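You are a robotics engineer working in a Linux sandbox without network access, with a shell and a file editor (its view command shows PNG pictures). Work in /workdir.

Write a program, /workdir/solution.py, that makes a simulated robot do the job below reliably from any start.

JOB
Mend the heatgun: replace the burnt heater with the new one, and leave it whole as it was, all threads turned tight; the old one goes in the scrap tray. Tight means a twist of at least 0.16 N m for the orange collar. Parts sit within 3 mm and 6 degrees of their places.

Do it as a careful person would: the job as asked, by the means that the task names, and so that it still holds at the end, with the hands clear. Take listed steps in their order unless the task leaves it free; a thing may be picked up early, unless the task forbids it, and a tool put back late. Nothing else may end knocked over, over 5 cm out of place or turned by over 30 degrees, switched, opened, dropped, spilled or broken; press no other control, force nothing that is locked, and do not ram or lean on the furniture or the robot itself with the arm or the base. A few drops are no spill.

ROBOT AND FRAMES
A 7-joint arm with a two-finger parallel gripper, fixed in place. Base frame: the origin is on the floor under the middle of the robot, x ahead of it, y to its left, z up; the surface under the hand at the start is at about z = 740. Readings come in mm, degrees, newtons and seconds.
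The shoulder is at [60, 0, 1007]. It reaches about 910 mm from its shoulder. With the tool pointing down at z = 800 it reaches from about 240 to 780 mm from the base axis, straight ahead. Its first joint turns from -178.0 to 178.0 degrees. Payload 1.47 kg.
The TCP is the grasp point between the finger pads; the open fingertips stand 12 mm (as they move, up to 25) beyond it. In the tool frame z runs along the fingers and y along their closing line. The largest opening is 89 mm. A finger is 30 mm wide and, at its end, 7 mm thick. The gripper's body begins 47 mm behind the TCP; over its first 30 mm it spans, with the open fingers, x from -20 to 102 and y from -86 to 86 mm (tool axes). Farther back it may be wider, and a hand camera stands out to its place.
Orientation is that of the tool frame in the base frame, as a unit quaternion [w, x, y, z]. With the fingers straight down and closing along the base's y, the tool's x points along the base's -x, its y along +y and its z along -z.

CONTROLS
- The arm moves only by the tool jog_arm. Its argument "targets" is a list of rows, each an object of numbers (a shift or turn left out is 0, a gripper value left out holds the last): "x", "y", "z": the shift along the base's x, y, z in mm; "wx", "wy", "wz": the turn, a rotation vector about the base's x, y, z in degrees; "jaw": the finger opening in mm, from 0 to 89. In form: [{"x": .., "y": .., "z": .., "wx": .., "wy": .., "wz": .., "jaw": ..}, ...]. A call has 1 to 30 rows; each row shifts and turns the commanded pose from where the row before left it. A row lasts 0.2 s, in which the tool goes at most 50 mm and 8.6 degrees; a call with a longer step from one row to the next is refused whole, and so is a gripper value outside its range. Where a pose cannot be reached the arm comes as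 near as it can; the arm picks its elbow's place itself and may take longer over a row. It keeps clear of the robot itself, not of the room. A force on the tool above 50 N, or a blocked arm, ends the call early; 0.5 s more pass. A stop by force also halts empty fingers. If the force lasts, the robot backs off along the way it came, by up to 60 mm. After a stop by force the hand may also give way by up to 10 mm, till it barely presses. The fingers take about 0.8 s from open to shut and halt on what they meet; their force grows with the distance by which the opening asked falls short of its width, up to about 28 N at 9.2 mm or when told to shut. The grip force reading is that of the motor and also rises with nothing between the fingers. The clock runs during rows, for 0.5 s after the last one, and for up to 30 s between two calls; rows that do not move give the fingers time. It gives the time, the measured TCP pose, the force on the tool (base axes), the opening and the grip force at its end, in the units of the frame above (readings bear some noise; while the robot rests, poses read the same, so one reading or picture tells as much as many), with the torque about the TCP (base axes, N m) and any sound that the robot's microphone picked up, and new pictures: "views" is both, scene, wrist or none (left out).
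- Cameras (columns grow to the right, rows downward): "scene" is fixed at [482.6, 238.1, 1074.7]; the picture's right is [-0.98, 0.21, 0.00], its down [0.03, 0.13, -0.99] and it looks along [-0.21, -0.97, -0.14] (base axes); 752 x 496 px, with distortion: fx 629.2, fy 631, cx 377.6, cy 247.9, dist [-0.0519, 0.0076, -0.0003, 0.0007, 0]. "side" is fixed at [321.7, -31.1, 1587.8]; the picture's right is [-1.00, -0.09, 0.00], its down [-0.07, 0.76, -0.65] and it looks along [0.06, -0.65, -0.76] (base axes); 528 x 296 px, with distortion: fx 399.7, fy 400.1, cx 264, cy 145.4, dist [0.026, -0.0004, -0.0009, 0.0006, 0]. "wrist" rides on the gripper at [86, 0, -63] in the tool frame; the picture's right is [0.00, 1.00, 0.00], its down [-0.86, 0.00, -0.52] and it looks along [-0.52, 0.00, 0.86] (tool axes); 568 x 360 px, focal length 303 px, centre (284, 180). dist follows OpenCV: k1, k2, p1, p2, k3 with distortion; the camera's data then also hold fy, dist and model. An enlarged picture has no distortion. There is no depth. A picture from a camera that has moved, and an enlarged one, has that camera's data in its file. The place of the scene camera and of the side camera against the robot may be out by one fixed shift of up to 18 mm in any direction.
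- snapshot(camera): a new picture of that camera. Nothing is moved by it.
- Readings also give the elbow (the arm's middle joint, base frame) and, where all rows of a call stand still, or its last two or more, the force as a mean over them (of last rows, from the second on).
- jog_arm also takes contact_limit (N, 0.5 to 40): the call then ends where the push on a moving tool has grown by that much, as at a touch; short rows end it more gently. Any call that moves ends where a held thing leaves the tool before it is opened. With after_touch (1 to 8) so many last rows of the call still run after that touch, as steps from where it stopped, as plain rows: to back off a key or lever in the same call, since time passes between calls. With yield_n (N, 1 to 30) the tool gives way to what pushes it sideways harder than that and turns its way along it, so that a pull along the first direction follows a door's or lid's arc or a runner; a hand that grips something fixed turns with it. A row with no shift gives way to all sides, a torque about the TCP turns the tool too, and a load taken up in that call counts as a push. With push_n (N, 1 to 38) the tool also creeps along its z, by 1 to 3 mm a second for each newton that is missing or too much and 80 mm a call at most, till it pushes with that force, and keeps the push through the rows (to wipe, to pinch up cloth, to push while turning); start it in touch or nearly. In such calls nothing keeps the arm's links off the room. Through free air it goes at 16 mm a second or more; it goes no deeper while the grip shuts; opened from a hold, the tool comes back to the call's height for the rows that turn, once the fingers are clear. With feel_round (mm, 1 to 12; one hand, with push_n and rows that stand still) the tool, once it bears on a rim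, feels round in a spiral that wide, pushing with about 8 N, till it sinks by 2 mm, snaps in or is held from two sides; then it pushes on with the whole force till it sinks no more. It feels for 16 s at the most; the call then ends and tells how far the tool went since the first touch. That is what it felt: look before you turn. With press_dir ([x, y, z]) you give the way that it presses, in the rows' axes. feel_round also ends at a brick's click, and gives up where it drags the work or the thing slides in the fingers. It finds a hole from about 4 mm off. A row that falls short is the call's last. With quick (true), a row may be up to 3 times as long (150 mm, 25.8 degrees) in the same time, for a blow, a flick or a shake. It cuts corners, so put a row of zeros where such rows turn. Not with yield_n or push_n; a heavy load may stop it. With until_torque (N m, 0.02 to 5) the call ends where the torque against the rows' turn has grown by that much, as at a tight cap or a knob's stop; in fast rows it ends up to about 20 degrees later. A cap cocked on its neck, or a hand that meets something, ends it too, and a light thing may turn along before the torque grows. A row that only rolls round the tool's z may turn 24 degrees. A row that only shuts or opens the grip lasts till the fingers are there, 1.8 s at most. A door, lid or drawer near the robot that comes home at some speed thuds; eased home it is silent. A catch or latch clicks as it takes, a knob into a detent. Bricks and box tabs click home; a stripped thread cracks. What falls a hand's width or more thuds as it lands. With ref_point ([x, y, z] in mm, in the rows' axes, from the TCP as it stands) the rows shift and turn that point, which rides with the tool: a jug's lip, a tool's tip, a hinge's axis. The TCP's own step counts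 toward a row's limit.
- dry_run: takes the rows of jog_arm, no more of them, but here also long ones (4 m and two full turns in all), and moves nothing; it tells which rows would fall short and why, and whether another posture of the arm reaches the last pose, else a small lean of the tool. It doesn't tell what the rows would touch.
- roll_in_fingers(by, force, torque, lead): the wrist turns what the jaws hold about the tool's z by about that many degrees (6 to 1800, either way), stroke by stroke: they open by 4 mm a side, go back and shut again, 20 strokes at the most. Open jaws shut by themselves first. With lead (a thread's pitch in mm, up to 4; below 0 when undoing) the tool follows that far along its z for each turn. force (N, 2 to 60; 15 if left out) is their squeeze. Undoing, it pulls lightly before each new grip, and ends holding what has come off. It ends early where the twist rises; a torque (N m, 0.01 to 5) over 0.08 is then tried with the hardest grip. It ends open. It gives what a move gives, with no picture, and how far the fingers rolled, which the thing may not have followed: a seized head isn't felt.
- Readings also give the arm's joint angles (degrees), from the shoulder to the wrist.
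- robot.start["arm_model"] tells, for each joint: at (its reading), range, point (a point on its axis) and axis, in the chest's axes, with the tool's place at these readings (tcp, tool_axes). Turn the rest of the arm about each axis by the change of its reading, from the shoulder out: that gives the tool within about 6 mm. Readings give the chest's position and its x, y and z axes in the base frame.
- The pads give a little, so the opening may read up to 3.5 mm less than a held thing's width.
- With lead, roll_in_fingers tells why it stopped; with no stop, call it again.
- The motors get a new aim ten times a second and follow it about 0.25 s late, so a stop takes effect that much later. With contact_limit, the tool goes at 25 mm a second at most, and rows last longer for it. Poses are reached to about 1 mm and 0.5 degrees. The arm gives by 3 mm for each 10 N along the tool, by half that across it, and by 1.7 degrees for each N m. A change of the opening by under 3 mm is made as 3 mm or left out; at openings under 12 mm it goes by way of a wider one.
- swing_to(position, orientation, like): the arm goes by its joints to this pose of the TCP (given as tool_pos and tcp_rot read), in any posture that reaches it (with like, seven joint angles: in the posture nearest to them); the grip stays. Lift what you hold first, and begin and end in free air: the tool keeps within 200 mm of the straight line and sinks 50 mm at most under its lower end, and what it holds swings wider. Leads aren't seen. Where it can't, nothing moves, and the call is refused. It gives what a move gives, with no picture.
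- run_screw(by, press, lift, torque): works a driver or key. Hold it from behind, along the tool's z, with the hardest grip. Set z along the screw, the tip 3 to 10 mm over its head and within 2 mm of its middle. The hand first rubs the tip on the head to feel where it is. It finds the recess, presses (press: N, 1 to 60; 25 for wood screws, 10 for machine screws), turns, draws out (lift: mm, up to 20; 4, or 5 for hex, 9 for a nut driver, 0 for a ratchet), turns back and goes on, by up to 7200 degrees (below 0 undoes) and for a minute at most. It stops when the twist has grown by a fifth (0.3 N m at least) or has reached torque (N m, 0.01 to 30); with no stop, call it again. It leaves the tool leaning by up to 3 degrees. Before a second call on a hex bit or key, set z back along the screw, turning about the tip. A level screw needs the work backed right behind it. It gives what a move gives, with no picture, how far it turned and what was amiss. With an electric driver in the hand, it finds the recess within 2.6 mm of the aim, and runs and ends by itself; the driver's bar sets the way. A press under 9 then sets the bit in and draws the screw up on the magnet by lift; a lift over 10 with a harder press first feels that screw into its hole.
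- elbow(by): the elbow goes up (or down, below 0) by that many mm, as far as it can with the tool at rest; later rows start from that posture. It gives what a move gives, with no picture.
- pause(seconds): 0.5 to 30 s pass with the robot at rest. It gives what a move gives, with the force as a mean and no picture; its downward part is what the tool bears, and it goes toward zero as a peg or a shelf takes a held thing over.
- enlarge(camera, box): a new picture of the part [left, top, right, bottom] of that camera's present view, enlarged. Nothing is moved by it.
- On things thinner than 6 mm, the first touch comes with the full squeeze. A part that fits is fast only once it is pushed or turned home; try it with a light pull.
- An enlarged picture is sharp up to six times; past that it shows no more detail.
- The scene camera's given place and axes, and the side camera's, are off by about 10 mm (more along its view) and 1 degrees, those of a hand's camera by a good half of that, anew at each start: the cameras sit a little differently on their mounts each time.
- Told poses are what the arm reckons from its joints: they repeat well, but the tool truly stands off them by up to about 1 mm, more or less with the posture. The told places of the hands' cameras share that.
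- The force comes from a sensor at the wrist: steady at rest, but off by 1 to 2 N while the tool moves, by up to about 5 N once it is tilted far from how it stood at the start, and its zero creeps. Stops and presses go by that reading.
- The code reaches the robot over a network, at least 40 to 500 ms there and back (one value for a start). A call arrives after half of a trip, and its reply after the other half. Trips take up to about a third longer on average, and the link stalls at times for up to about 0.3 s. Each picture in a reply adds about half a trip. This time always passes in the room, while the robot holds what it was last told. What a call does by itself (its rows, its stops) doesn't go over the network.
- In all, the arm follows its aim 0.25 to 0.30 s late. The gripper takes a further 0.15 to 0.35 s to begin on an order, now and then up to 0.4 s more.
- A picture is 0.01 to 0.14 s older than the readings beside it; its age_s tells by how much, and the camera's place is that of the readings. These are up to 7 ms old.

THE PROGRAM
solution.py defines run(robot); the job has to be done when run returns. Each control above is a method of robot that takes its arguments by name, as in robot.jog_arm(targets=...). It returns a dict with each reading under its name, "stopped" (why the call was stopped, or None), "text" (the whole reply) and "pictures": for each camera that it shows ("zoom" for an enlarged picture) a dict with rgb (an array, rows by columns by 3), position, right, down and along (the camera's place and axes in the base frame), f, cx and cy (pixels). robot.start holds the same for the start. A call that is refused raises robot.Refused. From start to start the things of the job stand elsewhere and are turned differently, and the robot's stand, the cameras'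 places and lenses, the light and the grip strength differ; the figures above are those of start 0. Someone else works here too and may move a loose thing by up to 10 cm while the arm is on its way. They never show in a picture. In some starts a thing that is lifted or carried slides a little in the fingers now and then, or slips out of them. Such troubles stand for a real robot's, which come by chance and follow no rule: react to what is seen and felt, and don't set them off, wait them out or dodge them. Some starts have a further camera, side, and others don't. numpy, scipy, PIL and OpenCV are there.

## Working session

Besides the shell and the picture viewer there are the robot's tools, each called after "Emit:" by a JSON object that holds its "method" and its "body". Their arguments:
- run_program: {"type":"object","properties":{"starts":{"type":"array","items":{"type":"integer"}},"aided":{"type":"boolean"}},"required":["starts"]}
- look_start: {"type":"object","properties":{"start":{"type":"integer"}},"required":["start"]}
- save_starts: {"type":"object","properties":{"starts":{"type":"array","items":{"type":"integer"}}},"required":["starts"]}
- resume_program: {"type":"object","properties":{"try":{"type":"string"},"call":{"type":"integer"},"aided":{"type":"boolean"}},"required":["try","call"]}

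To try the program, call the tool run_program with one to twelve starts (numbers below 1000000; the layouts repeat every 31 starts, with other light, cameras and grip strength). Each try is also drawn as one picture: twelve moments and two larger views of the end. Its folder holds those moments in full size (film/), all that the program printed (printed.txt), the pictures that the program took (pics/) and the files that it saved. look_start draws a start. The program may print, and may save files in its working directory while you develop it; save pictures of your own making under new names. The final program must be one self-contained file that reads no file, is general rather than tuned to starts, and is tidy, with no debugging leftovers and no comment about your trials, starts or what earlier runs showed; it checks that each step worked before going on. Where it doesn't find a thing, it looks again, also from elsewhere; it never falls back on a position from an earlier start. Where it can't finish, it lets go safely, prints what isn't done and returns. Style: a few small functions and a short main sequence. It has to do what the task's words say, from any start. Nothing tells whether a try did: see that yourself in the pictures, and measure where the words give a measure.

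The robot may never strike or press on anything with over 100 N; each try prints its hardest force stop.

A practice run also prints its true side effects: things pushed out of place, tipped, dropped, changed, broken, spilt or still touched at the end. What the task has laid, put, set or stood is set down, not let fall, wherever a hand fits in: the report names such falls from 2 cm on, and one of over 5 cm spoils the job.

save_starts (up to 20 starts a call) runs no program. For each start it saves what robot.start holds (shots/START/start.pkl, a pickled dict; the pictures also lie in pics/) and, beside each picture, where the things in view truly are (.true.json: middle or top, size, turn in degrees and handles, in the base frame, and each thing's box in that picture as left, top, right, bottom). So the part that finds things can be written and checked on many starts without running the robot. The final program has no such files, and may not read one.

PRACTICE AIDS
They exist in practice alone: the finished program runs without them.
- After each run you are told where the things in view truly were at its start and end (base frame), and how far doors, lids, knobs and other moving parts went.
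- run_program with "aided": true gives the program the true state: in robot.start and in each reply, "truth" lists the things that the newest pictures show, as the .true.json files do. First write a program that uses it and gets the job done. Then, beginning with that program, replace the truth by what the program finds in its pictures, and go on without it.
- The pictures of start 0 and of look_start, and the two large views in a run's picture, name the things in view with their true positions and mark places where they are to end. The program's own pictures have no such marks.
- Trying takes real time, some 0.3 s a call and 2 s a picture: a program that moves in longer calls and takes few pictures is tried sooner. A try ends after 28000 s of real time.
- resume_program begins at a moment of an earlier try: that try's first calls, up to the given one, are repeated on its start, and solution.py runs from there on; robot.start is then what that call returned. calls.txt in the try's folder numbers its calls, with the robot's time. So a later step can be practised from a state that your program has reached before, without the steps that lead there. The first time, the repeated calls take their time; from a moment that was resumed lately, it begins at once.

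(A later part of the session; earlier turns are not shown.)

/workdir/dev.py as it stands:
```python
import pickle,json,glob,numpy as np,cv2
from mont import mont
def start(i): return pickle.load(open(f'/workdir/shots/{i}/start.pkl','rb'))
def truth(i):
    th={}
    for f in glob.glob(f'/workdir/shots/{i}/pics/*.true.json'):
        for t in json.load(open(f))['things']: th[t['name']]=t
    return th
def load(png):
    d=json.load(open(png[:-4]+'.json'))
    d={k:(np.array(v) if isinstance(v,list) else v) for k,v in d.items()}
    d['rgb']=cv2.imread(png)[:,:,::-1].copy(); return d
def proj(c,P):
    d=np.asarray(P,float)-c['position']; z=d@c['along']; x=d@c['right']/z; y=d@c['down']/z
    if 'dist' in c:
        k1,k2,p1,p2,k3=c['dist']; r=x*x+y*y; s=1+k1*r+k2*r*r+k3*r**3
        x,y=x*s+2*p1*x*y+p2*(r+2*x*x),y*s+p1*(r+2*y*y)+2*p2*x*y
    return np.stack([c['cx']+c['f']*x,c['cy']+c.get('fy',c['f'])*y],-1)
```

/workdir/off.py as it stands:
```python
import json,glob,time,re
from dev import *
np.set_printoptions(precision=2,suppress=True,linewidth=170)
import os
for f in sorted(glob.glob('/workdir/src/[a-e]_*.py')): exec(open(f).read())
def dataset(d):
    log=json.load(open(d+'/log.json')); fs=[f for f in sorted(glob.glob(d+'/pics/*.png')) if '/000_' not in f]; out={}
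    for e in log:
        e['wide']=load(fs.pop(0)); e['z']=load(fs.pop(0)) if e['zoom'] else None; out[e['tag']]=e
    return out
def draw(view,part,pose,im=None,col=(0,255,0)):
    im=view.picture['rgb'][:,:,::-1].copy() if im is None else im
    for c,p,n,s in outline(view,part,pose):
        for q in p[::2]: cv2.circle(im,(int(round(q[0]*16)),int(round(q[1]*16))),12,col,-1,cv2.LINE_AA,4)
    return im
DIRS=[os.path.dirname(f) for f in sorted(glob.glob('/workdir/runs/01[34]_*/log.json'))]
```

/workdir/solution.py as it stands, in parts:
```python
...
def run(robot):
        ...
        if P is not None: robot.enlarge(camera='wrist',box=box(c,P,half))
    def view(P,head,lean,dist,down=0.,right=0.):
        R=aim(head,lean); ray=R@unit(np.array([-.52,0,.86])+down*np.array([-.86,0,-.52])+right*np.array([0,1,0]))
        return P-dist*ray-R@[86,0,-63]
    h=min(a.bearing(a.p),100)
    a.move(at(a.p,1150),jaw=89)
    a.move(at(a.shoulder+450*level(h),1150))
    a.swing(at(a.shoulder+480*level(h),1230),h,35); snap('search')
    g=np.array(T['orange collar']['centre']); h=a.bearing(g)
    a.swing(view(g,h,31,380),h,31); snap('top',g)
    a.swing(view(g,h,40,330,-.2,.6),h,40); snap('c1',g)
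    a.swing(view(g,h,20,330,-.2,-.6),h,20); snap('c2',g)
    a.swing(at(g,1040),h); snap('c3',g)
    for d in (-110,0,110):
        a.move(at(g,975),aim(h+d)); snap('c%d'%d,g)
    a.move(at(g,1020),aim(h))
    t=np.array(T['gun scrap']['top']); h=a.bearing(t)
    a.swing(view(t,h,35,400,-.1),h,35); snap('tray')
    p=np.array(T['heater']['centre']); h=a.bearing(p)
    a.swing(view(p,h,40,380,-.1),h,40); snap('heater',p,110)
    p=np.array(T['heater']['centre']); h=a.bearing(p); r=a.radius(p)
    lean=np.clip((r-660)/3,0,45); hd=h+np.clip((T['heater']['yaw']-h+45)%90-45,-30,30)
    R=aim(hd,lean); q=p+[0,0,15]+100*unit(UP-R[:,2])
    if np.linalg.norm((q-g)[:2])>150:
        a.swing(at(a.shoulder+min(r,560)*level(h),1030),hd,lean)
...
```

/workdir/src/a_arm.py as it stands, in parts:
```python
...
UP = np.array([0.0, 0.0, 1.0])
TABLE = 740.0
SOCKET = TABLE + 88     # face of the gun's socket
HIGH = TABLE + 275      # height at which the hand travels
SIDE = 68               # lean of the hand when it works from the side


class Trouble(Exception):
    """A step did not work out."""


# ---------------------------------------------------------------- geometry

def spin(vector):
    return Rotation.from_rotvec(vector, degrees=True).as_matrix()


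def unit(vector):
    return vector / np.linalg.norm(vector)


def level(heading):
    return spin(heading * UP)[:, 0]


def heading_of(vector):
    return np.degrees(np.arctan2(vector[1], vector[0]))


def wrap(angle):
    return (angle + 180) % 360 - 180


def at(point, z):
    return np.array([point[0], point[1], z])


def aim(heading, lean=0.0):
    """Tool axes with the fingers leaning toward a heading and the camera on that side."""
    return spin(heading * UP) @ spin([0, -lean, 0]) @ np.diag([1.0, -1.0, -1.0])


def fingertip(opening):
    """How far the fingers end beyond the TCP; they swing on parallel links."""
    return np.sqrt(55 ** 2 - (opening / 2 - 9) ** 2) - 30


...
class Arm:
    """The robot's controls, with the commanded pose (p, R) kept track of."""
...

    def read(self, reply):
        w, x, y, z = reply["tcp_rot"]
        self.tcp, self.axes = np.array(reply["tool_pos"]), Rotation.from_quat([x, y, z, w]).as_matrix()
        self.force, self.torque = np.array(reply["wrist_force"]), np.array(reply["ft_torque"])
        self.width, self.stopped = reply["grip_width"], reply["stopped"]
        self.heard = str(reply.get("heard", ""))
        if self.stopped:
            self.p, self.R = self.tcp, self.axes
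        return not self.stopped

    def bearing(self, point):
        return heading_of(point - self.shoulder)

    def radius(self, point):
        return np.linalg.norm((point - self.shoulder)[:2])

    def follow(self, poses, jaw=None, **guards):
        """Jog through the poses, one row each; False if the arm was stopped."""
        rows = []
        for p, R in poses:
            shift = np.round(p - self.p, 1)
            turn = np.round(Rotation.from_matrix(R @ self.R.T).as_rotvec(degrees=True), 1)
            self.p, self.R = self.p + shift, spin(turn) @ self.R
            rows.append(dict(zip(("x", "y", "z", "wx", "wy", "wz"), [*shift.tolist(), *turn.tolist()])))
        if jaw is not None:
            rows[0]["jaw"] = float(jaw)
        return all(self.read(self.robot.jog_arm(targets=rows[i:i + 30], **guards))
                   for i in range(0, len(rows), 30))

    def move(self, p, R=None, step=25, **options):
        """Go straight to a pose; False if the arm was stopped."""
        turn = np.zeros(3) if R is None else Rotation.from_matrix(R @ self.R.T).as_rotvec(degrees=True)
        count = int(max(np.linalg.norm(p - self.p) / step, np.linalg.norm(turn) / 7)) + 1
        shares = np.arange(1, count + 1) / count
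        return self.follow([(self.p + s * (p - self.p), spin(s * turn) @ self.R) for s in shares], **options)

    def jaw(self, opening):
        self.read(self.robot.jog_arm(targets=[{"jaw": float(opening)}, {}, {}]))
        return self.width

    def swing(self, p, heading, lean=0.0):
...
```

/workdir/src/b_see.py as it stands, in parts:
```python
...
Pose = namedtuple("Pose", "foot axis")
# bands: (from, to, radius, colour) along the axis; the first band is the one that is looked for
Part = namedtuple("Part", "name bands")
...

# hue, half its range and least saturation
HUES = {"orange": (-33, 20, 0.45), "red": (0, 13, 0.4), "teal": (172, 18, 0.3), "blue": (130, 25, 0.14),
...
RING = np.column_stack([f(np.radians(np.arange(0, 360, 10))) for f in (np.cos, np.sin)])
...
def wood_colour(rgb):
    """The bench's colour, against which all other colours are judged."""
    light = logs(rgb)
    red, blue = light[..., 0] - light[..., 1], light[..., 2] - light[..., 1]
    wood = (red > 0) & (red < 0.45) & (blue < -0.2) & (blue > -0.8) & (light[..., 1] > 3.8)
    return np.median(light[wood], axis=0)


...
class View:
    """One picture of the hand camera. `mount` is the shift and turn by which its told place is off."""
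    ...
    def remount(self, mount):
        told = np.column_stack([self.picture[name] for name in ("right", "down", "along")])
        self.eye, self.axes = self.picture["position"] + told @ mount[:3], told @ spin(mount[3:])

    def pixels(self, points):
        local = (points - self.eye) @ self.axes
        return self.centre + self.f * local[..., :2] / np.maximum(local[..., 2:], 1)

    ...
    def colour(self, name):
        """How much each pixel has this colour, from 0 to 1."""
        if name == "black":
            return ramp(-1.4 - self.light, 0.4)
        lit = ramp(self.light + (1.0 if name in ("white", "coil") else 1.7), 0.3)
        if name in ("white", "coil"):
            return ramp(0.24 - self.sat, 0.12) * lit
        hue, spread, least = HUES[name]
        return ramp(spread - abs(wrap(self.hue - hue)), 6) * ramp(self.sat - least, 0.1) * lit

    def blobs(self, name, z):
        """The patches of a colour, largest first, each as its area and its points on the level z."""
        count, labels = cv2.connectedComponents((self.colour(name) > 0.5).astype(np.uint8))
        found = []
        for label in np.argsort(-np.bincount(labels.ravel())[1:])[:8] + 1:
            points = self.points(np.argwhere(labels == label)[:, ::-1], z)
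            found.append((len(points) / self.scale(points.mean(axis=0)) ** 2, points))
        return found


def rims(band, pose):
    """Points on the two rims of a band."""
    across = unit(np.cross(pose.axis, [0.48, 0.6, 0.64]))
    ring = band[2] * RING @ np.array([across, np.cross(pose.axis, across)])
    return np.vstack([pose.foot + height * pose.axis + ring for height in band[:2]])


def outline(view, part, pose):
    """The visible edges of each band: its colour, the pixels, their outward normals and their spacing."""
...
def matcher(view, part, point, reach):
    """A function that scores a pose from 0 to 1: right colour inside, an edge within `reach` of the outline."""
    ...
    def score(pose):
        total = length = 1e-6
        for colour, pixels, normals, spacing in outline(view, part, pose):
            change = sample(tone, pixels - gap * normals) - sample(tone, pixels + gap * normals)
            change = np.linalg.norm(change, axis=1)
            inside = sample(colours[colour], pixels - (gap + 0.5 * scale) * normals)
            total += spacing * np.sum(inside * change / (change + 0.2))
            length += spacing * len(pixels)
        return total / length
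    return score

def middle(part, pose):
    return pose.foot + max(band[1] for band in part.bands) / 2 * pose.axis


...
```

View /workdir/v/a.png

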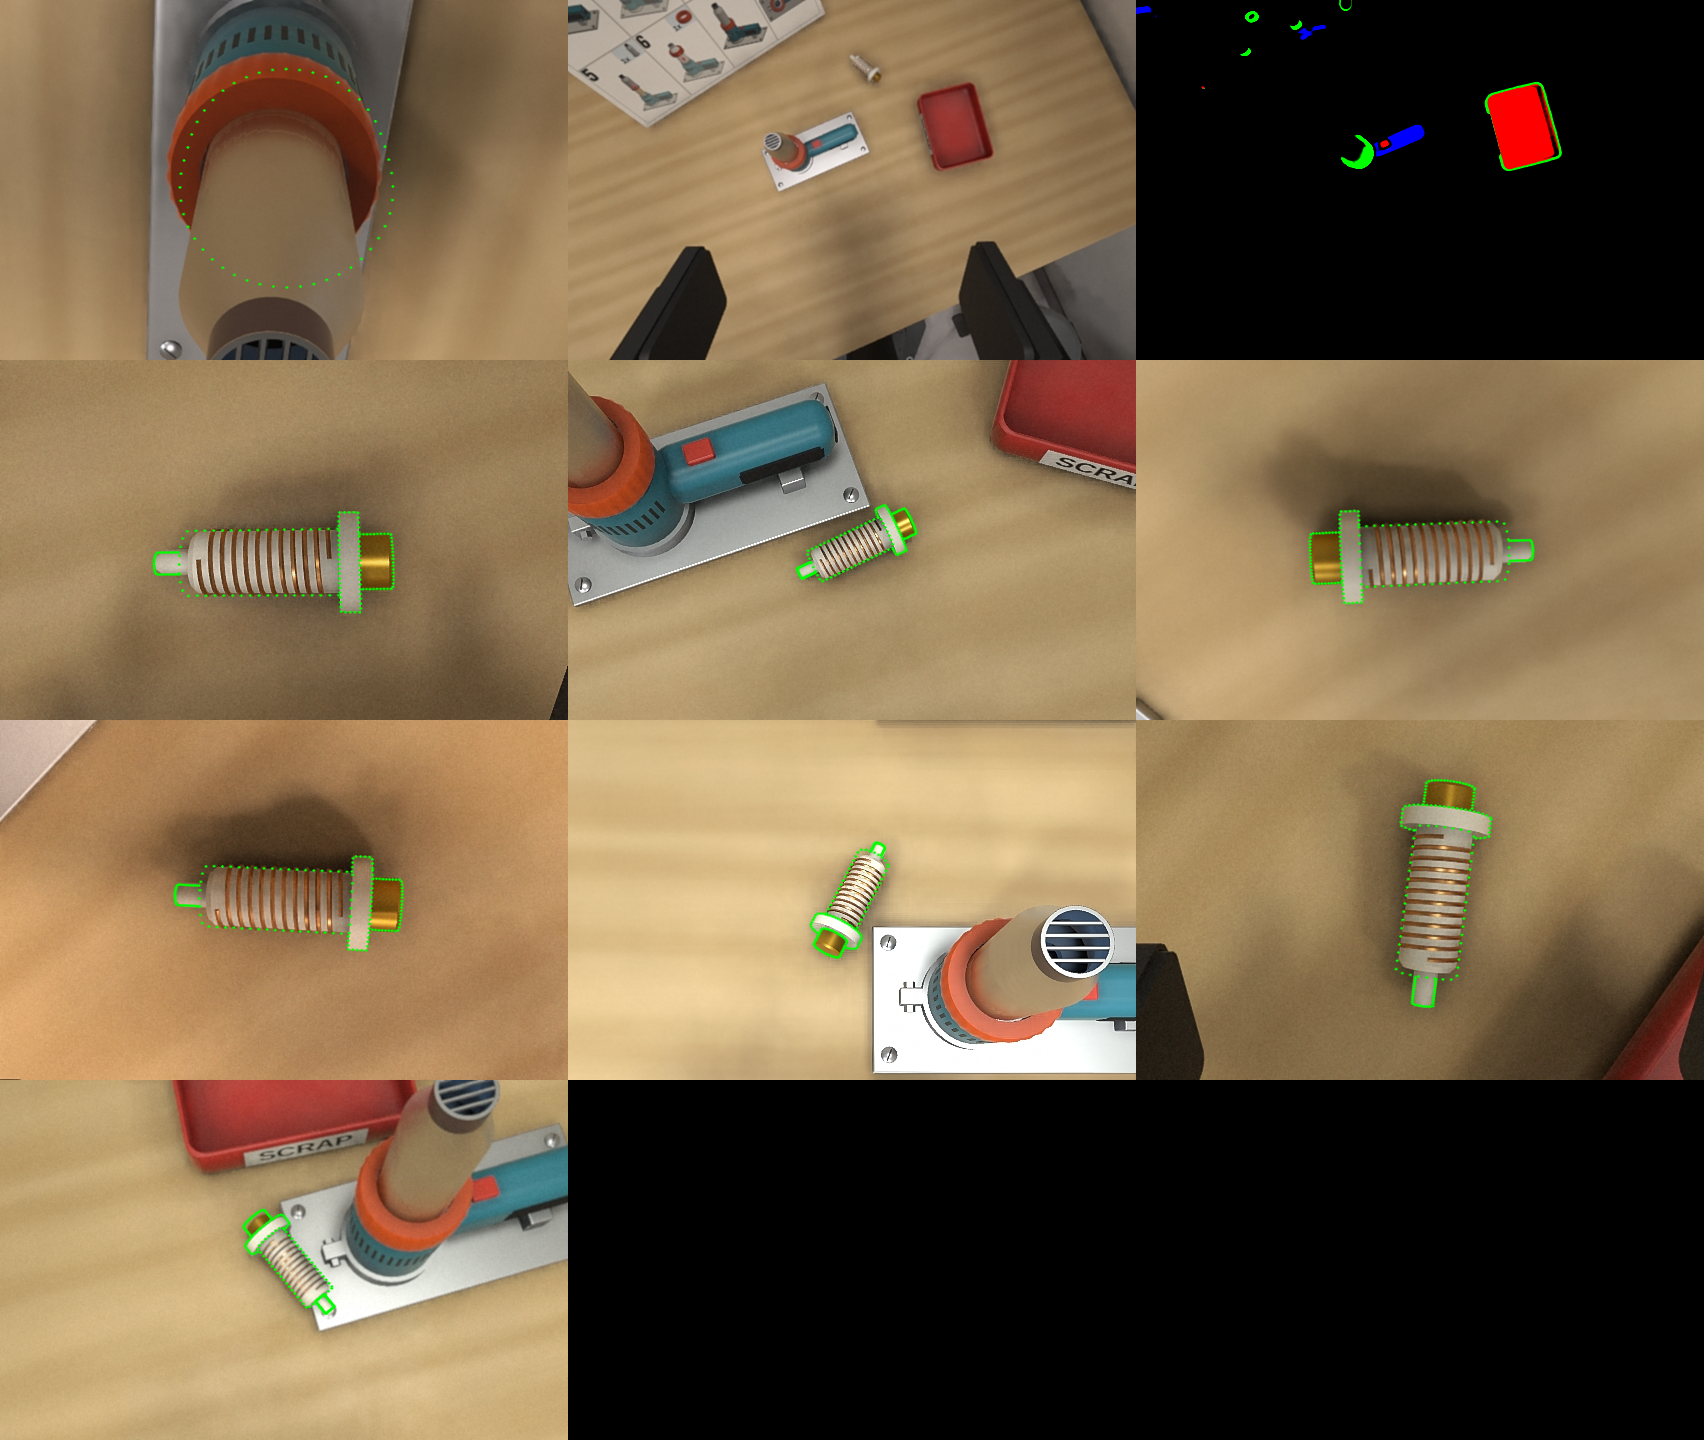

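```bash
cd /workdir && python3 - <<'E'
s=open('src/b_see.py').read()
a=s.index('# bands: (from'); b=s.index('# hue, half')
s=s[:a]+'''# bands: (from, to, radius, colour) along the axis; the search goes by the colour of the first.
# grip, width, jaw: the height at which it is taken from above, its width there, and the opening asked.
# lying: the height of its foot when it lies on its side, and by how much its axis then dips.
Part = namedtuple("Part", "name bands grip width jaw lying")
NEW = Part("new heater", [(0, 10, 8.5, "brass"), (10, 16, 15.5, "white"), (16, 62.5, 10.2, "coil"),
                          (62.5, 75, 3.7, "white")], 50, 22, 0, (17, 6))
OLD = NEW._replace(name="burnt heater", bands=NEW.bands[:1] + [(*band[:3], "black") for band in NEW.bands[1:]])
STACK = Part("sleeve with the spacer", [(50, 61, 15.5, "blue"), (0, 50, 15.5, "brown")], 51, 31, 26, None)
COLLAR = Part("collar", [(0, 19, 28.5, "orange")], None, 57, 0, None)
BARREL = Part("barrel with the collar", COLLAR.bands + [(19, 77, 18.8, "any"), (92, 100, 11, "any")], 65, 38, 0, None)

'''+s[b:]
a=s.index('    def blobs(');b=s.index('def rims(')
s=s[:a]+'''    def blobs(self, name):
        """The largest patches of a colour, each as its pixels."""
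        mask = cv2.morphologyEx((self.colour(name) > 0.5).astype(np.uint8), cv2.MORPH_OPEN, np.ones((3, 3)))
        labels = cv2.connectedComponents(mask)[1]
        return [np.argwhere(labels == label)[:, ::-1].astype(np.float32)
                for label in np.argsort(-np.bincount(labels.ravel())[1:])[:5] + 1]


'''+s[b:]
s=s.replace('''        if name == "black":''','''        if name == "any":
            return np.ones_like(self.light)
        if name == "black":''')
a=s.index('def middle(')
s=s[:a]+'''def length(part):
    return max(band[1] for band in part.bands)


def middle(part, pose):
    return pose.foot + length(part) / 2 * pose.axis


def fit(view, part, pose, shifts, turns=()):
    """Shift and turn a pose along the given directions till it matches the picture; gives it and its score."""
    pivot, free = middle(part, pose), np.eye(len(shifts) + len(turns))

    def moved(x):
        turn = spin(x[len(shifts):] @ np.reshape(turns, (-1, 3)))
        return Pose(pivot + x[:len(shifts)] @ np.array(shifts) + turn @ (pose.foot - pivot), turn @ pose.axis)

    def cost(x):
        return (x @ x) * 2e-4 - score(moved(x))

    score = matcher(view, part, pivot, 3)
    best = min((a * free[0] + b * free[1] for a in range(-9, 10, 3) for b in range(-9, 10, 3)), key=cost)
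    for reach in (2.5, 1.0, 0.4):
        score = matcher(view, part, pivot, reach)
        simplex = best + 1.5 * reach * np.vstack([0 * free[0], free])
        best = minimize(cost, best, method="Nelder-Mead",
                        options=dict(initial_simplex=simplex, xatol=0.1 * reach, fatol=1e-3)).x
    return moved(best), matcher(view, part, pivot, 1.0)(moved(best))


def resting_pose(view, part):
    """The pose, standing or lying on the bench, in which the part best matches the picture, and its score."""
    rests = [(0, UP)]
    if part.lying:
        height, dip = part.lying
        rests += [(height, spin(heading * UP) @ spin([0, dip, 0])[:, 0]) for heading in range(0, 360, 10)]
    mark, poses = np.mean(part.bands[0][:2]), []
    for blob in view.blobs(part.bands[0][3])[:3]:
        pixel = np.array(cv2.minEnclosingCircle(blob)[0])
        poses += [Pose(view.points(pixel, TABLE + height + mark * axis[2]) - mark * axis, axis)
                  for height, axis in rests]
    if not poses:
        return None, 0
    pose = max(poses, key=matcher(view, part, poses[0].foot, 3))
    return fit(view, part, pose, FLAT, [] if standing(pose) else [UP])


def standing(pose):
    return pose.axis[2] > 0.7
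'''
s=s.replace('''        total = length = 1e-6''','''        total = extent = 1e-6''').replace("length += spacing * len(pixels)\n        return total / length","extent += spacing * len(pixels)\n        return total / extent")
open('src/b_see.py','w').write(s)
s=open('src/a_arm.py').read()
s=s.replace('''TABLE = 740.0''','''FLAT = np.eye(3)[:2]
TABLE = 740.0''')
s=s.replace('''SIDE = 68               # lean of the hand when it works from the side
''','''TOP, SIDE = 10, 68      # lean of the hand when it works from above and from the side
MAST = 108              # bearing beyond which the robot's own mast is in the arm's way
''')
s=s.replace('''    """A step did not work out."""
''','''    """A step did not work out."""


class Dropped(Trouble):
    """The held part has left the fingers."""
''')
a=s.index('    def read(');
s=s[:a]+'''    def read(self, reply):
        w, x, y, z = reply["tcp_rot"]
        self.tcp, self.axes = np.array(reply["tool_pos"]), Rotation.from_quat([x, y, z, w]).as_matrix()
        self.force, self.torque = np.array(reply["wrist_force"]), np.array(reply["ft_torque"])
        self.width, self.stopped = reply["grip_width"], reply["stopped"]
        if self.stopped:
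            self.p, self.R = self.tcp, self.axes
            if "left the tool" in self.stopped:
                raise Dropped("the part slipped out of the fingers")
        return not self.stopped

    def bearing(self, point):
        return heading_of(point - self.shoulder)

    def radius(self, point):
        return np.linalg.norm((point - self.shoulder)[:2])

    def polar(self, bearing, radius, z):
        return at(self.shoulder + radius * level(bearing), z)

    def reaches(self, p, R):
        """Whether the wrist can stand there, given the lengths of the links, clear of the mast."""
        wrist = p - 247 * R[:, 2]
        along = (wrist - self.shoulder) @ R[:, 2]
        across = np.linalg.norm(np.cross(wrist - self.shoulder, R[:, 2]))
        return np.hypot(along, across - 76) < 640 and self.radius(wrist) > 260 and self.bearing(wrist) < MAST

    def follow(self, poses, jaw=None, **guards):
        """Jog through the poses, one row each; False if the arm was stopped."""
        rows = []
        for p, R in poses:
            shift = np.round(p - self.p, 1)
            turn = np.round(Rotation.from_matrix(R @ self.R.T).as_rotvec(degrees=True), 1)
            self.p, self.R = self.p + shift, spin(turn) @ self.R
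            rows.append(dict(zip(("x", "y", "z", "wx", "wy", "wz"), [*shift.tolist(), *turn.tolist()])))
        if jaw is not None:
            rows[0]["jaw"] = float(jaw)
        return all(self.read(self.robot.jog_arm(targets=rows[i:i + 30], **guards))
                   for i in range(0, len(rows), 30))

    def move(self, p, R=None, step=25, **options):
        """Go straight to a pose; False if the arm was stopped."""
        turn = np.zeros(3) if R is None else Rotation.from_matrix(R @ self.R.T).as_rotvec(degrees=True)
        count = int(max(np.linalg.norm(p - self.p) / step, np.linalg.norm(turn) / 7)) + 1
        shares = np.arange(1, count + 1) / count
        return self.follow([(self.p + s * (p - self.p), spin(s * turn) @ self.R) for s in shares], **options)

    def go(self, p, R=None, **options):
        """Go straight to a pose through free air."""
        if not self.move(p, R, **options) or np.linalg.norm(self.tcp - p) > 8:
            self.p, self.R = self.tcp, self.axes
            raise Trouble("the arm did not get where it was sent")

    def jaw(self, opening):
        self.read(self.robot.jog_arm(targets=[{"jaw": float(opening)}, {}, {}]))
        return self.width

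    def above(self, p, R):
        """The point at travelling height from which a pose is approached."""
        top = at(p, max(p[2], HIGH))
        while self.radius(top) > 500 and not self.reaches(top, R):
            top = top - 10 * level(self.bearing(top))
        return top

    def rise(self):
        """Back out of the work and up to travelling height."""
        if self.p[2] < HIGH - 5:
            lift = self.p + min(70, HIGH - self.p[2]) * unit(UP - self.R[:, 2] * (self.R[2, 2] > -0.97))
            self.go(lift, step=15)
            self.go(self.above(lift, self.R))

    def swing(self, p, R):
        """Go by the joints through free air, into the arm's plain elbow-up posture."""
        x, y, z, w = Rotation.from_matrix(R).as_quat().tolist()
        base = self.bearing(p - 247 * R[:, 2])
        lean = np.degrees(np.arctan2(R[2, 0], -R[2, 2]))
        like = [base, 20, 0, 100, 0, 70 - 1.7 * lean, wrap(base - heading_of(R[:, 1]) - 90)]
        try:
            reply = self.robot.swing_to(position=p.tolist(), orientation=[w, x, y, z], like=[float(q) for q in like])
        except self.robot.Refused:
            return self.go(p, R)
        if not self.read(reply):
            raise Trouble("the arm was stopped on its way")
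        self.p, self.R = p, R

    def travel(self, p, R):
        """Go to a pose by way of the travelling height; a hand that keeps its attitude goes straight."""
        self.rise()
        top = self.above(p, R)
        if R[2, 2] < -0.97 and self.R[2, 2] < -0.97 and R[:, 1] @ self.R[:, 1] > 0.3:
            self.go(top, R)
        else:
            self.swing(top, R)
        if np.linalg.norm(top - p) > 1:
            self.go(p)
'''
open('src/a_arm.py','w').write(s)
E
cat > src/c_bench.py <<'E'


# ---------------------------------------------------------------- the bench as it is known

CELL, CELLS = 3.0, 400   # the map of the bench, centred on the gun
MATCH = 0.27             # least score of a part that counts as seen


class Job:
    """The arm, its camera, and what has been learnt about the bench."""

    def __init__(self, robot):
        self.robot, self.arm = robot, Arm(robot)
        self.lens = {key: robot.start["pictures"]["wrist"][key] for key in ("f", "cx", "cy")}
        self.wood, self.mount = None, np.zeros(6)
        self.gun = self.handle = self.tray = self.board = self.bare = None
        self.places = {}               # name of a part on the bench: the part and its pose
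        self.held = self.hold = None   # the part in the fingers, and its pose in the tool's axes

    def look(self, point=None, reach=60):
        """The hand camera's whole view, or an enlarged one that reaches so far round a point."""
        if point is None:
            picture = self.robot.snapshot(camera="wrist")["pictures"]["wrist"]
        else:
            x, y, depth = CAMERA_AXES.T @ (self.arm.axes.T @ (point - self.arm.tcp) - CAMERA) - self.mount[:3]
            centre, scale = np.array([self.lens["cx"], self.lens["cy"]]), self.lens["f"] / max(depth, 50)
            half = centre * np.clip(reach * scale / centre[1], 0.17, 1)
            pixel = np.clip(centre + scale * np.array([x, y]), half, 2 * centre - half)
            box = np.r_[pixel - half, pixel + half].astype(int).tolist()
            picture = self.robot.enlarge(camera="wrist", box=box)["pictures"]["zoom"]
        return View(picture, wood_colour(picture["rgb"]) if self.wood is None else self.wood, self.mount)

    def overlook(self, point, distance=400):
        """The whole view from high above a point of the bench."""
        arm = self.arm
        R = aim(min(arm.bearing(point), MAST - 5), np.clip(arm.radius(point) / 18 - 8, 14, 40))
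        camera = at(point, TABLE) - distance * R @ CAMERA_AXES @ unit([0, -0.12, 1])
        p = camera - R @ CAMERA
        arm.travel(arm.polar(min(arm.bearing(p), MAST - 5), np.clip(arm.radius(p), 400, 740), max(p[2], HIGH)), R)
        return self.look()

    def lookouts(self, first):
        """Views of the place where a thing is expected, and then of the whole bench."""
        yield self.overlook(first)
        bearing = self.arm.bearing(self.gun)
        for distance, radii in ((480, (620,)), (380, (760, 480))):
            for radius in radii:
                for turn in (0, -22, 22):
                    yield self.overlook(self.arm.polar(bearing + turn, radius, TABLE), distance)

    def cells(self, points):
        return (points[..., :2] - self.gun[:2]) @ spin(self.handle * UP)[:2, :2] / CELL + CELLS / 2

    def on_gun(self, along, across):
        """The point of the bench that lies so far along the gun's handle, and so far behind it."""
        offset = np.stack([along, across, 0 * along], axis=-1)
        return at(self.gun, TABLE) + offset @ spin(self.handle * UP).T

    def grid(self):
        steps = (np.arange(CELLS) - CELLS / 2) * CELL
        return self.on_gun(*np.meshgrid(steps, steps))

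    def heights(self, without=None):
        """The height of all known things over the map of the bench."""
        heights = TABLE + self.board

        def stamp(points, top):
            mask = np.zeros(heights.shape, np.uint8)
            cv2.fillConvexPoly(mask, cv2.convexHull(np.round(self.cells(points)).astype(np.int32)), 1)
            heights[mask > 0] = np.maximum(heights[mask > 0], top)

        for start, end, half, top in GUN_BLOCKS:
            stamp(self.on_gun(np.array([start, start, end, end]), np.array([-half, half, -half, half])), TABLE + top)
        stamp(self.gun[:2] + 30 * RING, SOCKET)
        if self.tray is not None:
            stamp(self.tray, TABLE + 4)
            for side in zip(self.tray, np.roll(self.tray, 1, axis=0)):
                stamp(np.array(side), TRAY_RIM)
        for part, pose in self.places.values():
            for band in part.bands * (part is not without):
                stamp(rims(band, pose), rims(band, pose)[:, 2].max())
        return heights


def find_gun(job):
    """Look along the bench for the orange collar; gives its middle."""
    arm = job.arm
    bearing = min(arm.bearing(arm.p), MAST - 8)
    arm.go(at(arm.p, HIGH + 135), jaw=89)
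    arm.go(arm.polar(bearing, 450, HIGH + 135))
    for turn in (0, 30, -30, 60, -60):
        if bearing + turn < MAST:
            arm.swing(arm.polar(bearing + turn, 500, HIGH + 215), aim(bearing + turn, 33))
            view = job.look()
            job.wood = wood_colour(view.picture["rgb"])
            for blob in view.blobs("orange")[:3]:
                point = view.points(np.array(cv2.minEnclosingCircle(blob)[0]), SOCKET)
                pose, score = fit(job.look(point, 70), COLLAR, Pose(point - 9 * UP, UP), FLAT)
                if score > MATCH and arm.radius(point) < 760:
                    return middle(COLLAR, pose)
    raise Trouble("the gun was not found")


def calibrate(job):
    """From views of the collar all round, work out both its place and how the camera sits on the hand."""
    arm, sightings = job.arm, []
    bearing, radius = arm.bearing(job.gun), arm.radius(job.gun)

    def misses(x):
        errors = [x[:3] / 20, x[3:6] / 2]
        for view, seen in sightings:
            view.remount(x[:6])
            error = (at(x[6:], SOCKET + 0.5) - view.eye) @ view.axes - seen
            errors.append(error - 0.8 * unit(seen) * (error @ unit(seen)))   # distances are the least sure
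        return np.concatenate(errors)

    for short, height, turn, lean in ((60, 100, 0, 30), (110, 0, 95, TOP), (20, -50, 100, TOP), (20, -50, 0, TOP),
                                      (20, -50, -100, TOP), (110, 0, -95, TOP), (150, 0, 0, 35)):
        arm.go(arm.polar(bearing, radius - short, HIGH + height), aim(bearing + turn, lean))
        view = job.look(job.gun, 55)
        shifts = [*view.axes.T[:2], 2 * unit(job.gun - view.eye)]
        pose, score = fit(view, COLLAR, Pose(job.gun - 9.5 * UP, UP), shifts)
        if score > MATCH:
            sightings.append((view, (middle(COLLAR, pose) - view.eye) @ view.axes))
            x = least_squares(misses, np.r_[job.mount, job.gun[:2]], loss="soft_l1", f_scale=0.5).x
            job.mount, job.gun = x[:6], at(x[6:], SOCKET)
    if len(sightings) < 5 or np.percentile(abs(misses(x)), 80) > 1.2:
        raise Trouble("the views of the collar do not agree")


def seen_as(job, view, colours):
    """The cells of the map that show one of these colours."""
    mask = sum(view.colour(name) for name in colours)
    return cv2.remap(mask, view.pixels(job.grid()).astype(np.float32), None, cv2.INTER_LINEAR) > 0.5


def survey(job):
    """Map the gun's handle, the leaflet's board behind it and the bare bench."""
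    outward = level(job.arm.bearing(job.gun))
    views = [job.overlook(job.gun + offset * outward, 520) for offset in (110, -170)]
    teal = views[0].points(np.argwhere(views[0].colour("teal") > 0.5)[:, ::-1], TABLE + 55) - job.gun
    teal = teal[abs(np.hypot(*teal.T[:2]) - 85) < 35]
    if len(teal) < 100:
        raise Trouble("the gun's handle was not found")
    job.handle = heading_of(np.median(teal, axis=0))
    job.bare = np.any([seen_as(job, view, ["wood"]) for view in views], axis=0)
    low = np.any([seen_as(job, view, ["wood", "red", "orange"]) for view in views], axis=0)
    low[:CELLS // 2 + int(50 / CELL)] = True
    board = cv2.morphologyEx((~cv2.medianBlur(low.astype(np.uint8), 3).astype(bool)).astype(np.uint8),
                             cv2.MORPH_CLOSE, np.ones((3, 3)))
    board = cv2.morphologyEx(board, cv2.MORPH_OPEN, cv2.getStructuringElement(cv2.MORPH_ELLIPSE, (17, 17)))
    job.board = np.minimum(2.2 * CELL * np.cumsum(board, axis=0), 270)
    job.tray = tray_in(views[0]) if tray_in(views[1]) is None else tray_in(views[1])


def tray_in(view):
    """The corners of the scrap tray's rim, if the view shows all of it."""
    for blob in view.blobs("red")[:2]:
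        box = cv2.minAreaRect(view.points(blob, TRAY_RIM - 3)[:, :2].astype(np.float32))
        if np.allclose(sorted(box[1]), (110, 150), atol=16):
            return cv2.boxPoints(box)
    return None


def find_tray(job):
    first = job.on_gun(np.array(250), np.array(0)) if job.tray is None else at(job.tray.mean(axis=0), TABLE)
    for view in job.lookouts(first):
        job.tray = tray_in(view)
        if job.tray is not None:
            return at(job.tray.mean(axis=0), TABLE + 4)
    raise Trouble("the scrap tray was not found")


def spot(job, part, view):
    """The part's pose, if it rests on the bench within this view."""
    for blob in view.blobs(part.bands[0][3]):
        point = view.points(np.array(cv2.minEnclosingCircle(blob)[0]), TABLE + 25)
        cell = job.cells(point).astype(int)
        if cell.min() >= 0 and cell.max() < CELLS and job.board[cell[1], cell[0]] < 120:
            pose, score = resting_pose(job.look(point, 90), part)
            if score > MATCH:
                job.places[part.name] = part, pose
                return pose
    return None


def find(job, part):
    """Look for a part where it was last, and then elsewhere."""
    known = job.places.pop(part.name, None)
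    for view in job.lookouts(middle(*known) if known else job.on_gun(np.array(150), np.array(20))):
        pose = spot(job, part, view)
        if pose:
            return pose
    raise Trouble(f"the {part.name} was not found")


def free_spot(job, room, wish):
    """The bare, well reached point of the bench that is nearest to the wish and has this much room."""
    grid = job.grid()
    free = job.bare & (job.heights() < TABLE + 1)
    space = CELL * cv2.distanceTransform(cv2.medianBlur(free.astype(np.uint8), 3), cv2.DIST_L2, 3)
    x, y = (grid - job.arm.shoulder).transpose(2, 0, 1)[:2]
    reached = (abs(np.hypot(x, y) - 530) < 130) & (np.degrees(np.arctan2(y, x)) < MAST - 1)
    cost = np.linalg.norm(grid - at(wish, TABLE), axis=2) + 10 * np.maximum(room - space, 0) + 1e4 * ~reached
    row, column = np.unravel_index(cost.argmin(), cost.shape)
    if space[row, column] < 45:
        raise Trouble("there is no free place on the bench")
    return grid[row, column]


def hand_points(opening):
    """Points that fill the hand, in the tool's axes."""
    inner, tip = opening / 2, fingertip(opening)
    blocks = [(-38, 38, 0, 50, -200, -77), (-58, -38, 0, 15, -130, -85), (64, 104, 0, 20, -85, -45),
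              (-130, 50, 0, 70, -290, -215), (-20, 20, 0, inner + 42, -77, -47),
              (-15, 15, inner, inner + 7, tip - 22, tip), (-15, 15, inner, inner + 15, tip - 45, tip - 22),
              (-18, 18, inner, inner + 30, -47, tip - 45)]
    points = np.vstack([np.stack(np.meshgrid(*[np.linspace(a, b, int((b - a) / 9) + 2) for a, b in
                                               np.reshape(block, (3, 2))]), axis=-1).reshape(-1, 3)
                        for block in blocks])
    return np.vstack([points, points * [1, -1, 1]])


def approach(p, R):
    """The point from which the hand comes in to a pose near the bench."""
    return p + 70 * unit(UP - R[:, 2])


def choose(job, options, without=None):
    """The cheapest of the options (cost, p, R, opening, ...) that is in reach and clear of things, or None."""
    arm, heights = job.arm, job.heights(without)
    maps = [cv2.dilate(heights, np.ones((size, size))) for size in (3, 9)]
    best, lowest = None, np.inf
    for option in sorted(options, key=lambda option: option[0]):
        cost, p, R, opening = option[:4]
        near = approach(p, R)
        if cost >= lowest:
            break
        if abs(wrap(heading_of(R[:, 1]) + 90 - arm.bearing(p))) < 125 and arm.reaches(p, R) and arm.reaches(near, R):
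            path = np.vstack([np.linspace(p, near, 4), np.linspace(near, arm.above(near, R), 5)[1:]])
            points = (path[:, None] + hand_points(opening) @ R.T).reshape(-1, 3)
            column, row = np.clip(np.round(job.cells(points)).astype(int), 0, CELLS - 1).T
            clear, roomy = [(points[:, 2] - ground[row, column]).min() > 1 for ground in maps]
            if clear and cost + 3 * (not roomy) < lowest:
                best, lowest = option, cost + 3 * (not roomy)
    return best
E
cat > src/d_handle.py <<'E'


# ---------------------------------------------------------------- taking and placing

def held_pose(job):
    return Pose(job.arm.tcp + job.arm.axes @ job.hold.foot, job.arm.axes @ job.hold.axis)


def set_hold(job, pose):
    arm = job.arm
    job.hold = Pose((pose.foot - arm.tcp) @ arm.axes, pose.axis @ arm.axes)


def close_on(job, part, pose, width):
    """Shut the fingers on a part; they must stop at its width."""
    arm = job.arm
    if abs(arm.jaw(part.jaw) - width + 1) > 3.5:
        arm.jaw(min(width + 18, 89))
        raise Trouble(f"the fingers did not close on the {part.name}")
    job.held = part
    job.places.pop(part.name, None)
    closing = arm.axes[:, 1]
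    set_hold(job, Pose(pose.foot - closing * ((middle(part, pose) - arm.tcp) @ closing), pose.axis))


def let_go(job, room=16):
    arm = job.arm
    job.places[job.held.name] = job.held, held_pose(job)
    job.held = None
    arm.jaw(min(arm.width + room, 89))


def check_hold(job):
    """See how the part sits in the fingers now, for it may have slid."""
    arm, pose = job.arm, held_pose(job)
    view = job.look(middle(job.held, pose), 50)
    x, y, z = arm.axes.T
    pose, score = fit(view, job.held, pose, [x, z, 0.3 * y], [y])
    if score > 0.7 * MATCH:
        set_hold(job, pose)


def tool_for(job, target, R):
    """The tool's pose, turned as little from R as may be, that brings the held part to the target pose."""
    axis = R @ job.hold.axis
    turn = np.cross(axis, target.axis)
    R = spin(np.degrees(np.arctan2(np.linalg.norm(turn), axis @ target.axis)) * unit(turn + 1e-9)) @ R
    return target.foot - R @ job.hold.foot, R


def lower(job, z, limit=4):
    """Lower the tool to the height z, and a little beyond, till it touches; gives how far above z it stopped."""
    arm = job.arm
    if arm.p[2] < z + 12 or arm.move(at(arm.p, z + 10), step=5, contact_limit=limit):
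        arm.move(at(arm.p, z - 5), step=2, contact_limit=limit)
    return arm.tcp[2] - z


def take_upright(job, part, pose):
    """Take a standing part from above, after a last look at it."""
    arm = job.arm
    R = aim(arm.bearing(pose.foot), TOP)
    arm.travel(pose.foot + (length(part) + 35) * UP, R)
    arm.jaw(part.width + 30)
    seen, score = fit(job.look(middle(part, pose), 55), part, pose, FLAT)
    if score < 0.7 * MATCH:
        raise Trouble(f"the {part.name} is not where it was")
    arm.go(at(seen.foot, arm.p[2]), jaw=part.width + 18)
    if not arm.move(seen.foot + part.grip * UP, step=5, contact_limit=6):
        raise Trouble(f"the fingers met the {part.name} too early")
    close_on(job, part, seen, part.width)


def stand(job, foot, clearance):
    """Carry the held part over a point and lower it upright on to it; gives how far above it stopped."""
    arm = job.arm
    p, R = tool_for(job, Pose(foot + clearance * UP, UP), aim(arm.bearing(foot), TOP))
    arm.travel(p, R)
    check_hold(job)
    p, R = tool_for(job, Pose(foot, UP), R)
    arm.go(p + clearance * UP, R)
    return lower(job, p[2])


def lying_grasp(part, pose, heading, lean, lengthwise, raised):
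    """The tool's pose and opening for taking a lying part with the fingertips just clear of the bench."""
    R = aim(heading, lean)
    width = length(part) if lengthwise else part.width
    pad = np.array([[x, 0, fingertip(width) - z] for x in range(-15, 16, 3) for z in range(0, 30, 2)]) @ R.T
    tips = pad[pad[:, 2] < pad[:, 2].min() + 12].mean(axis=0)
    centre = middle(part, pose) + (0 if lengthwise else 5.5) * pose.axis
    return at(centre - tips, TABLE + 2.5 + raised - pad[:, 2].min()), R, min(width + 18, 89)


def take_lying(job, part, pose, grasps):
    """Take a lying part by the best of the grasps (cost, turn from its axis, lean); False if none is possible."""
    arm = job.arm

    def option(pose, cost, turn, lean, raised):
        lengthwise = 45 < abs(turn) < 135
        p, R, opening = lying_grasp(part, pose, heading_of(pose.axis) + turn, lean, lengthwise, raised)
        twist = abs(wrap(heading_of(pose.axis) + turn - arm.bearing(p)))
        return cost + raised / 2 + twist / 60, p, R, opening, lengthwise, (cost, turn, lean, raised)

    best = choose(job, [option(pose, *grasp, raised) for grasp in grasps for raised in (0, 4.5)], part)
    if best is None:
        return False
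    arm.travel(approach(*best[1:3]), best[2])
    arm.jaw(89)
    seen, score = fit(job.look(middle(part, pose), 60), part, pose, FLAT, [UP])
    if score < 0.8 * MATCH:
        raise Trouble(f"the {part.name} is not where it was")
    _, p, R, opening, lengthwise, _ = option(seen, *best[-1])
    arm.go(approach(p, R), R, jaw=opening)
    if not arm.move(p, step=4, contact_limit=5) and arm.tcp[2] > p[2] + 4:
        raise Trouble(f"the fingers met the {part.name} too early")
    skew = wrap(2 * (heading_of(seen.axis) - heading_of(R[:, 1]) + (0 if lengthwise else 90))) / 2
    axis = spin(-skew * UP) @ seen.axis
    close_on(job, part, Pose(middle(part, seen) - length(part) / 2 * axis, axis),
             length(part) if lengthwise else part.width)
    return True


def lay(job, options, slack):
    """Lay the held part down by the best of the options (cost, p, R, opening), till it touches."""
    arm = job.arm
    best = choose(job, options)
    if best is None:
        raise Trouble(f"there is no room to lay the {job.held.name} down")
    p, R = best[1:3]
    arm.travel(approach(p, R), R)
    arm.go(p + 22 * UP, step=10)
    if lower(job, p[2], 3) > slack:
        raise Trouble(f"something is in the way of the {job.held.name}")
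    let_go(job, 14)


ANY_GRASP = [(lean / 20 + abs(skew) / 4 + 2 * (turn % 180 > 0), turn + skew, lean)
             for turn in (0, 90, 180, -90) for skew in (0, -7, 7, -14, 14)[:3 if turn % 180 else 5]
             for lean in range(0, 56, 5)]


def upend(job, part):
    """Get a lying part into the side grip that holds it foot down; it is laid out anew first if need be."""
    arm = job.arm
    for _ in range(4):
        pose = find(job, part)
        if take_lying(job, part, pose, [(0, 0, SIDE - 90 - part.lying[1])]):
            return
        if not take_lying(job, part, pose, ANY_GRASP):
            raise Trouble(f"the {part.name} cannot be reached")
        pose, p, R = held_pose(job), arm.p, arm.R
        centre = free_spot(job, 85, arm.polar(arm.bearing(job.gun), 440, TABLE))
        options = []
        for off in range(-90, 91, 15):
            turn = spin((arm.bearing(centre) + off - heading_of(pose.axis)) * UP)
            options.append((abs(off) / 30, at(centre + turn @ (p - middle(part, pose)), p[2]), turn @ R, arm.width + 14))
        lay(job, options, 8)
    raise Trouble(f"the {part.name} could not be turned upright")


def press(job, force, z):
    """Push the held part down, giving way sideways, till the push is that hard or the tool is down at z."""
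    arm = job.arm
    rest = arm.force
    for _ in range(30):
        push = arm.force - rest
        if push[2] > force or arm.tcp[2] < z:
            break
        arm.move(arm.p + at(0.3 * push, -2))
    arm.move(arm.tcp, step=4)


def holds_fast(job, pull=3.5):
    """Try a light pull on what the fingers hold, and come back."""
    arm = job.arm
    start, height = arm.p, arm.tcp[2]
    arm.move(start + pull * UP, step=2)
    fast = arm.tcp[2] - height < pull / 2
    arm.move(start, step=2)
    return fast
E
cat > src/e_steps.py <<'E'


# ---------------------------------------------------------------- the collar

def collar_pose(job, turn, back=8):
    R = aim(job.arm.bearing(job.gun) + turn, SIDE)
    return at(job.gun, SOCKET + 10.5) - back * R[:, 2], R


def stroke(job, start, end, rise=(0, 0), **guards):
    """Swing the hand round the gun's axis; gives the turn at which it stopped."""
    count = int(abs(end - start) / 7.6) + 1
    poses = [collar_pose(job, turn) for turn in np.linspace(start, end, count + 1)[1:]]
    job.arm.follow([(p + z * UP, R) for (p, R), z in zip(poses, np.linspace(*rise, count))], **guards)
    return wrap(heading_of(job.arm.R[:, 1]) + 90 - job.arm.bearing(job.gun))


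def collar_height(job):
    """How far the collar stands above its tight place, as seen from beside the gun."""
    arm = job.arm
    sideways = level(arm.bearing(job.gun) + 90)
    pose, score = fit(job.look(job.gun, 50), COLLAR, Pose(job.gun - 6 * UP, UP), [sideways, UP])
    if score < MATCH:
        raise Trouble("the collar is not on the gun")
    return pose.foot[2] - (SOCKET - 9)


def reach_collar(job):
    arm = job.arm
    p, R = collar_pose(job, 0, 95)
    arm.travel(p + 20 * UP, R)
    arm.jaw(74)
    height = collar_height(job)
    if not arm.move(collar_pose(job, 0)[0], step=5, contact_limit=8):
        raise Trouble("the fingers met the gun beside the collar")
    return height


def leave_collar(job, turn):
    job.arm.jaw(74)
    stroke(job, turn, 0)
    job.arm.go(collar_pose(job, 0, 95)[0] + 20 * UP, step=15)


def grip_collar(job, jaw=0):
    if abs(job.arm.jaw(jaw) - COLLAR.width) > 3.5:
        raise Trouble("the fingers did not close on the collar")


def unscrew_collar(job):
    """Turn the collar, a quarter turn at a time, till it lifts freely."""
    reach_collar(job)
    turn = 0
    for _ in range(30):
        turn = stroke(job, turn, -45)
        grip_collar(job)
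        turn = stroke(job, turn, 45, (0, 0.5))
        if not holds_fast(job):
            return leave_collar(job, turn)
        job.arm.jaw(74)
    raise Trouble("the collar does not come loose")


def twist(job, turn):
    """Turn the collar on by single degrees till the twist is firm; gives the twist and the hand's turn."""
    arm = job.arm
    grip_collar(job)
    rest = arm.torque[2]
    for _ in range(6):
        turn = stroke(job, turn, turn - 1)
        if arm.torque[2] - rest > FIRM:
            break
    return arm.torque[2] - rest, turn


def tighten_collar(job):
    """Run the collar down with a light grip, which slips before the thread is strained, and make it tight."""
    arm = job.arm
    reach_collar(job)
    turn = stroke(job, 0, 45)
    for _ in range(36):
        grip_collar(job, COLLAR.width - 5)
        turn = stroke(job, turn, -45, (-1, -1.5), until_torque=0.55)
        stopped, loaded = arm.stopped, arm.torque[2]
        arm.jaw(74)
        if stopped or loaded - arm.torque[2] > 0.15:
            torque, turn = twist(job, turn)
            if torque > FIRM:
                leave_collar(job, turn)
                if collar_height(job) > 3:
                    unscrew_collar(job)
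                    raise Trouble("the collar jammed before it was down")
                return print(f"The collar is tight: {torque:.2f} N m.")
            arm.jaw(74)
        if turn < -20:
            turn = stroke(job, turn, 45)
    raise Trouble("the collar does not get tight")


# ---------------------------------------------------------------- the steps

def find_the_work(job):
    job.gun = find_gun(job)
    calibrate(job)
    survey(job)
    spot(job, NEW, job.overlook(job.on_gun(np.array(150), np.array(20)), 450))


def take_off(job, part, seat):
    """Lift a part off the gun and stand it on a free place of the bench."""
    arm = job.arm
    take_upright(job, part, Pose(at(job.gun, seat), UP))
    if not arm.move(at(arm.p, SOCKET + 85 + part.grip), step=5, contact_limit=12):
        let_go(job)
        raise Trouble(f"the {part.name} does not come off")
    place = free_spot(job, 80, arm.polar(arm.bearing(job.gun) + 18, 560, TABLE))
    if stand(job, place, 25) > 12:
        raise Trouble(f"something is in the way of the {part.name}")
    let_go(job)


def put_on(job, part, seat):
    """Fetch a part from the bench and lower it over the heater."""
    if job.held is None:
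        take_upright(job, part, find(job, part))
    clearance = SOCKET + 87 - seat
    if stand(job, at(job.gun, seat), clearance) > 8:
        job.arm.go(job.arm.p + clearance * UP, step=10)
        raise Trouble(f"the {part.name} does not go down")
    let_go(job)
    del job.places[part.name]


def scrap_old_heater(job):
    arm = job.arm
    take_upright(job, OLD, Pose(at(job.gun, SOCKET - 10), UP))
    start, rest = arm.tcp[2], arm.force
    while arm.tcp[2] < start + 11:
        pull = arm.force - rest
        if pull[2] < -42 or arm.p[2] > start + 45:
            raise Trouble("the burnt heater does not come out")
        arm.move(arm.p + at(0.3 * pull, 2))
    centre = find_tray(job)
    check_hold(job)
    options = []
    for slope in (30, 40, 50, 60):
        for off in range(-75, 76, 15):
            heading = arm.bearing(centre) + off
            axis = aim(heading, 90 - slope)[:, 2] * -1
            foot = centre + 33 * level(heading) + max(8.5 * np.cos(np.radians(slope)), 0) * UP
            p, R = tool_for(job, Pose(foot, axis), aim(heading, TOP + 90 - slope))
            options.append((slope / 8 + abs(off) / 30, p, R, OLD.width + 14))
    lay(job, options, 10)


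def fit_new_heater(job):
    arm = job.arm
    upend(job, NEW)
    target = Pose(at(job.gun, SOCKET), UP)
    options = [(abs(off), *tool_for(job, target, aim(arm.bearing(job.gun) + off, SIDE)), NEW.width + 16)
               for off in range(-45, 46, 15)]
    p, R = choose(job, options)[1:3]
    arm.travel(p + 30 * UP, R)
    check_hold(job)
    p, R = tool_for(job, target, R)
    arm.go(p + 10 * UP, R)
    check_hold(job)
    p, R = tool_for(job, target, R)
    arm.go(p + 6 * UP, R)
    lower(job, p[2], 2)
    press(job, 12, p[2] - 9)
    if arm.tcp[2] > p[2] - 2:
        raise Trouble("the new heater does not enter the socket")
    let_go(job)
    pose = job.places.pop(NEW.name)[1]
    take_upright(job, NEW, Pose(at(job.gun, pose.foot[2]), UP))
    press(job, 40, SOCKET - 9.7 + NEW.grip)
    if not holds_fast(job):
        raise Trouble("the new heater is not fast")
    let_go(job)
    del job.places[NEW.name]


STEPS = [("find the gun", find_the_work),
         ("unscrew the collar", unscrew_collar),
         ("take the barrel off", lambda job: take_off(job, BARREL, SOCKET)),
         ("take the sleeve and the spacer off", lambda job: take_off(job, STACK, SOCKET + 6)),
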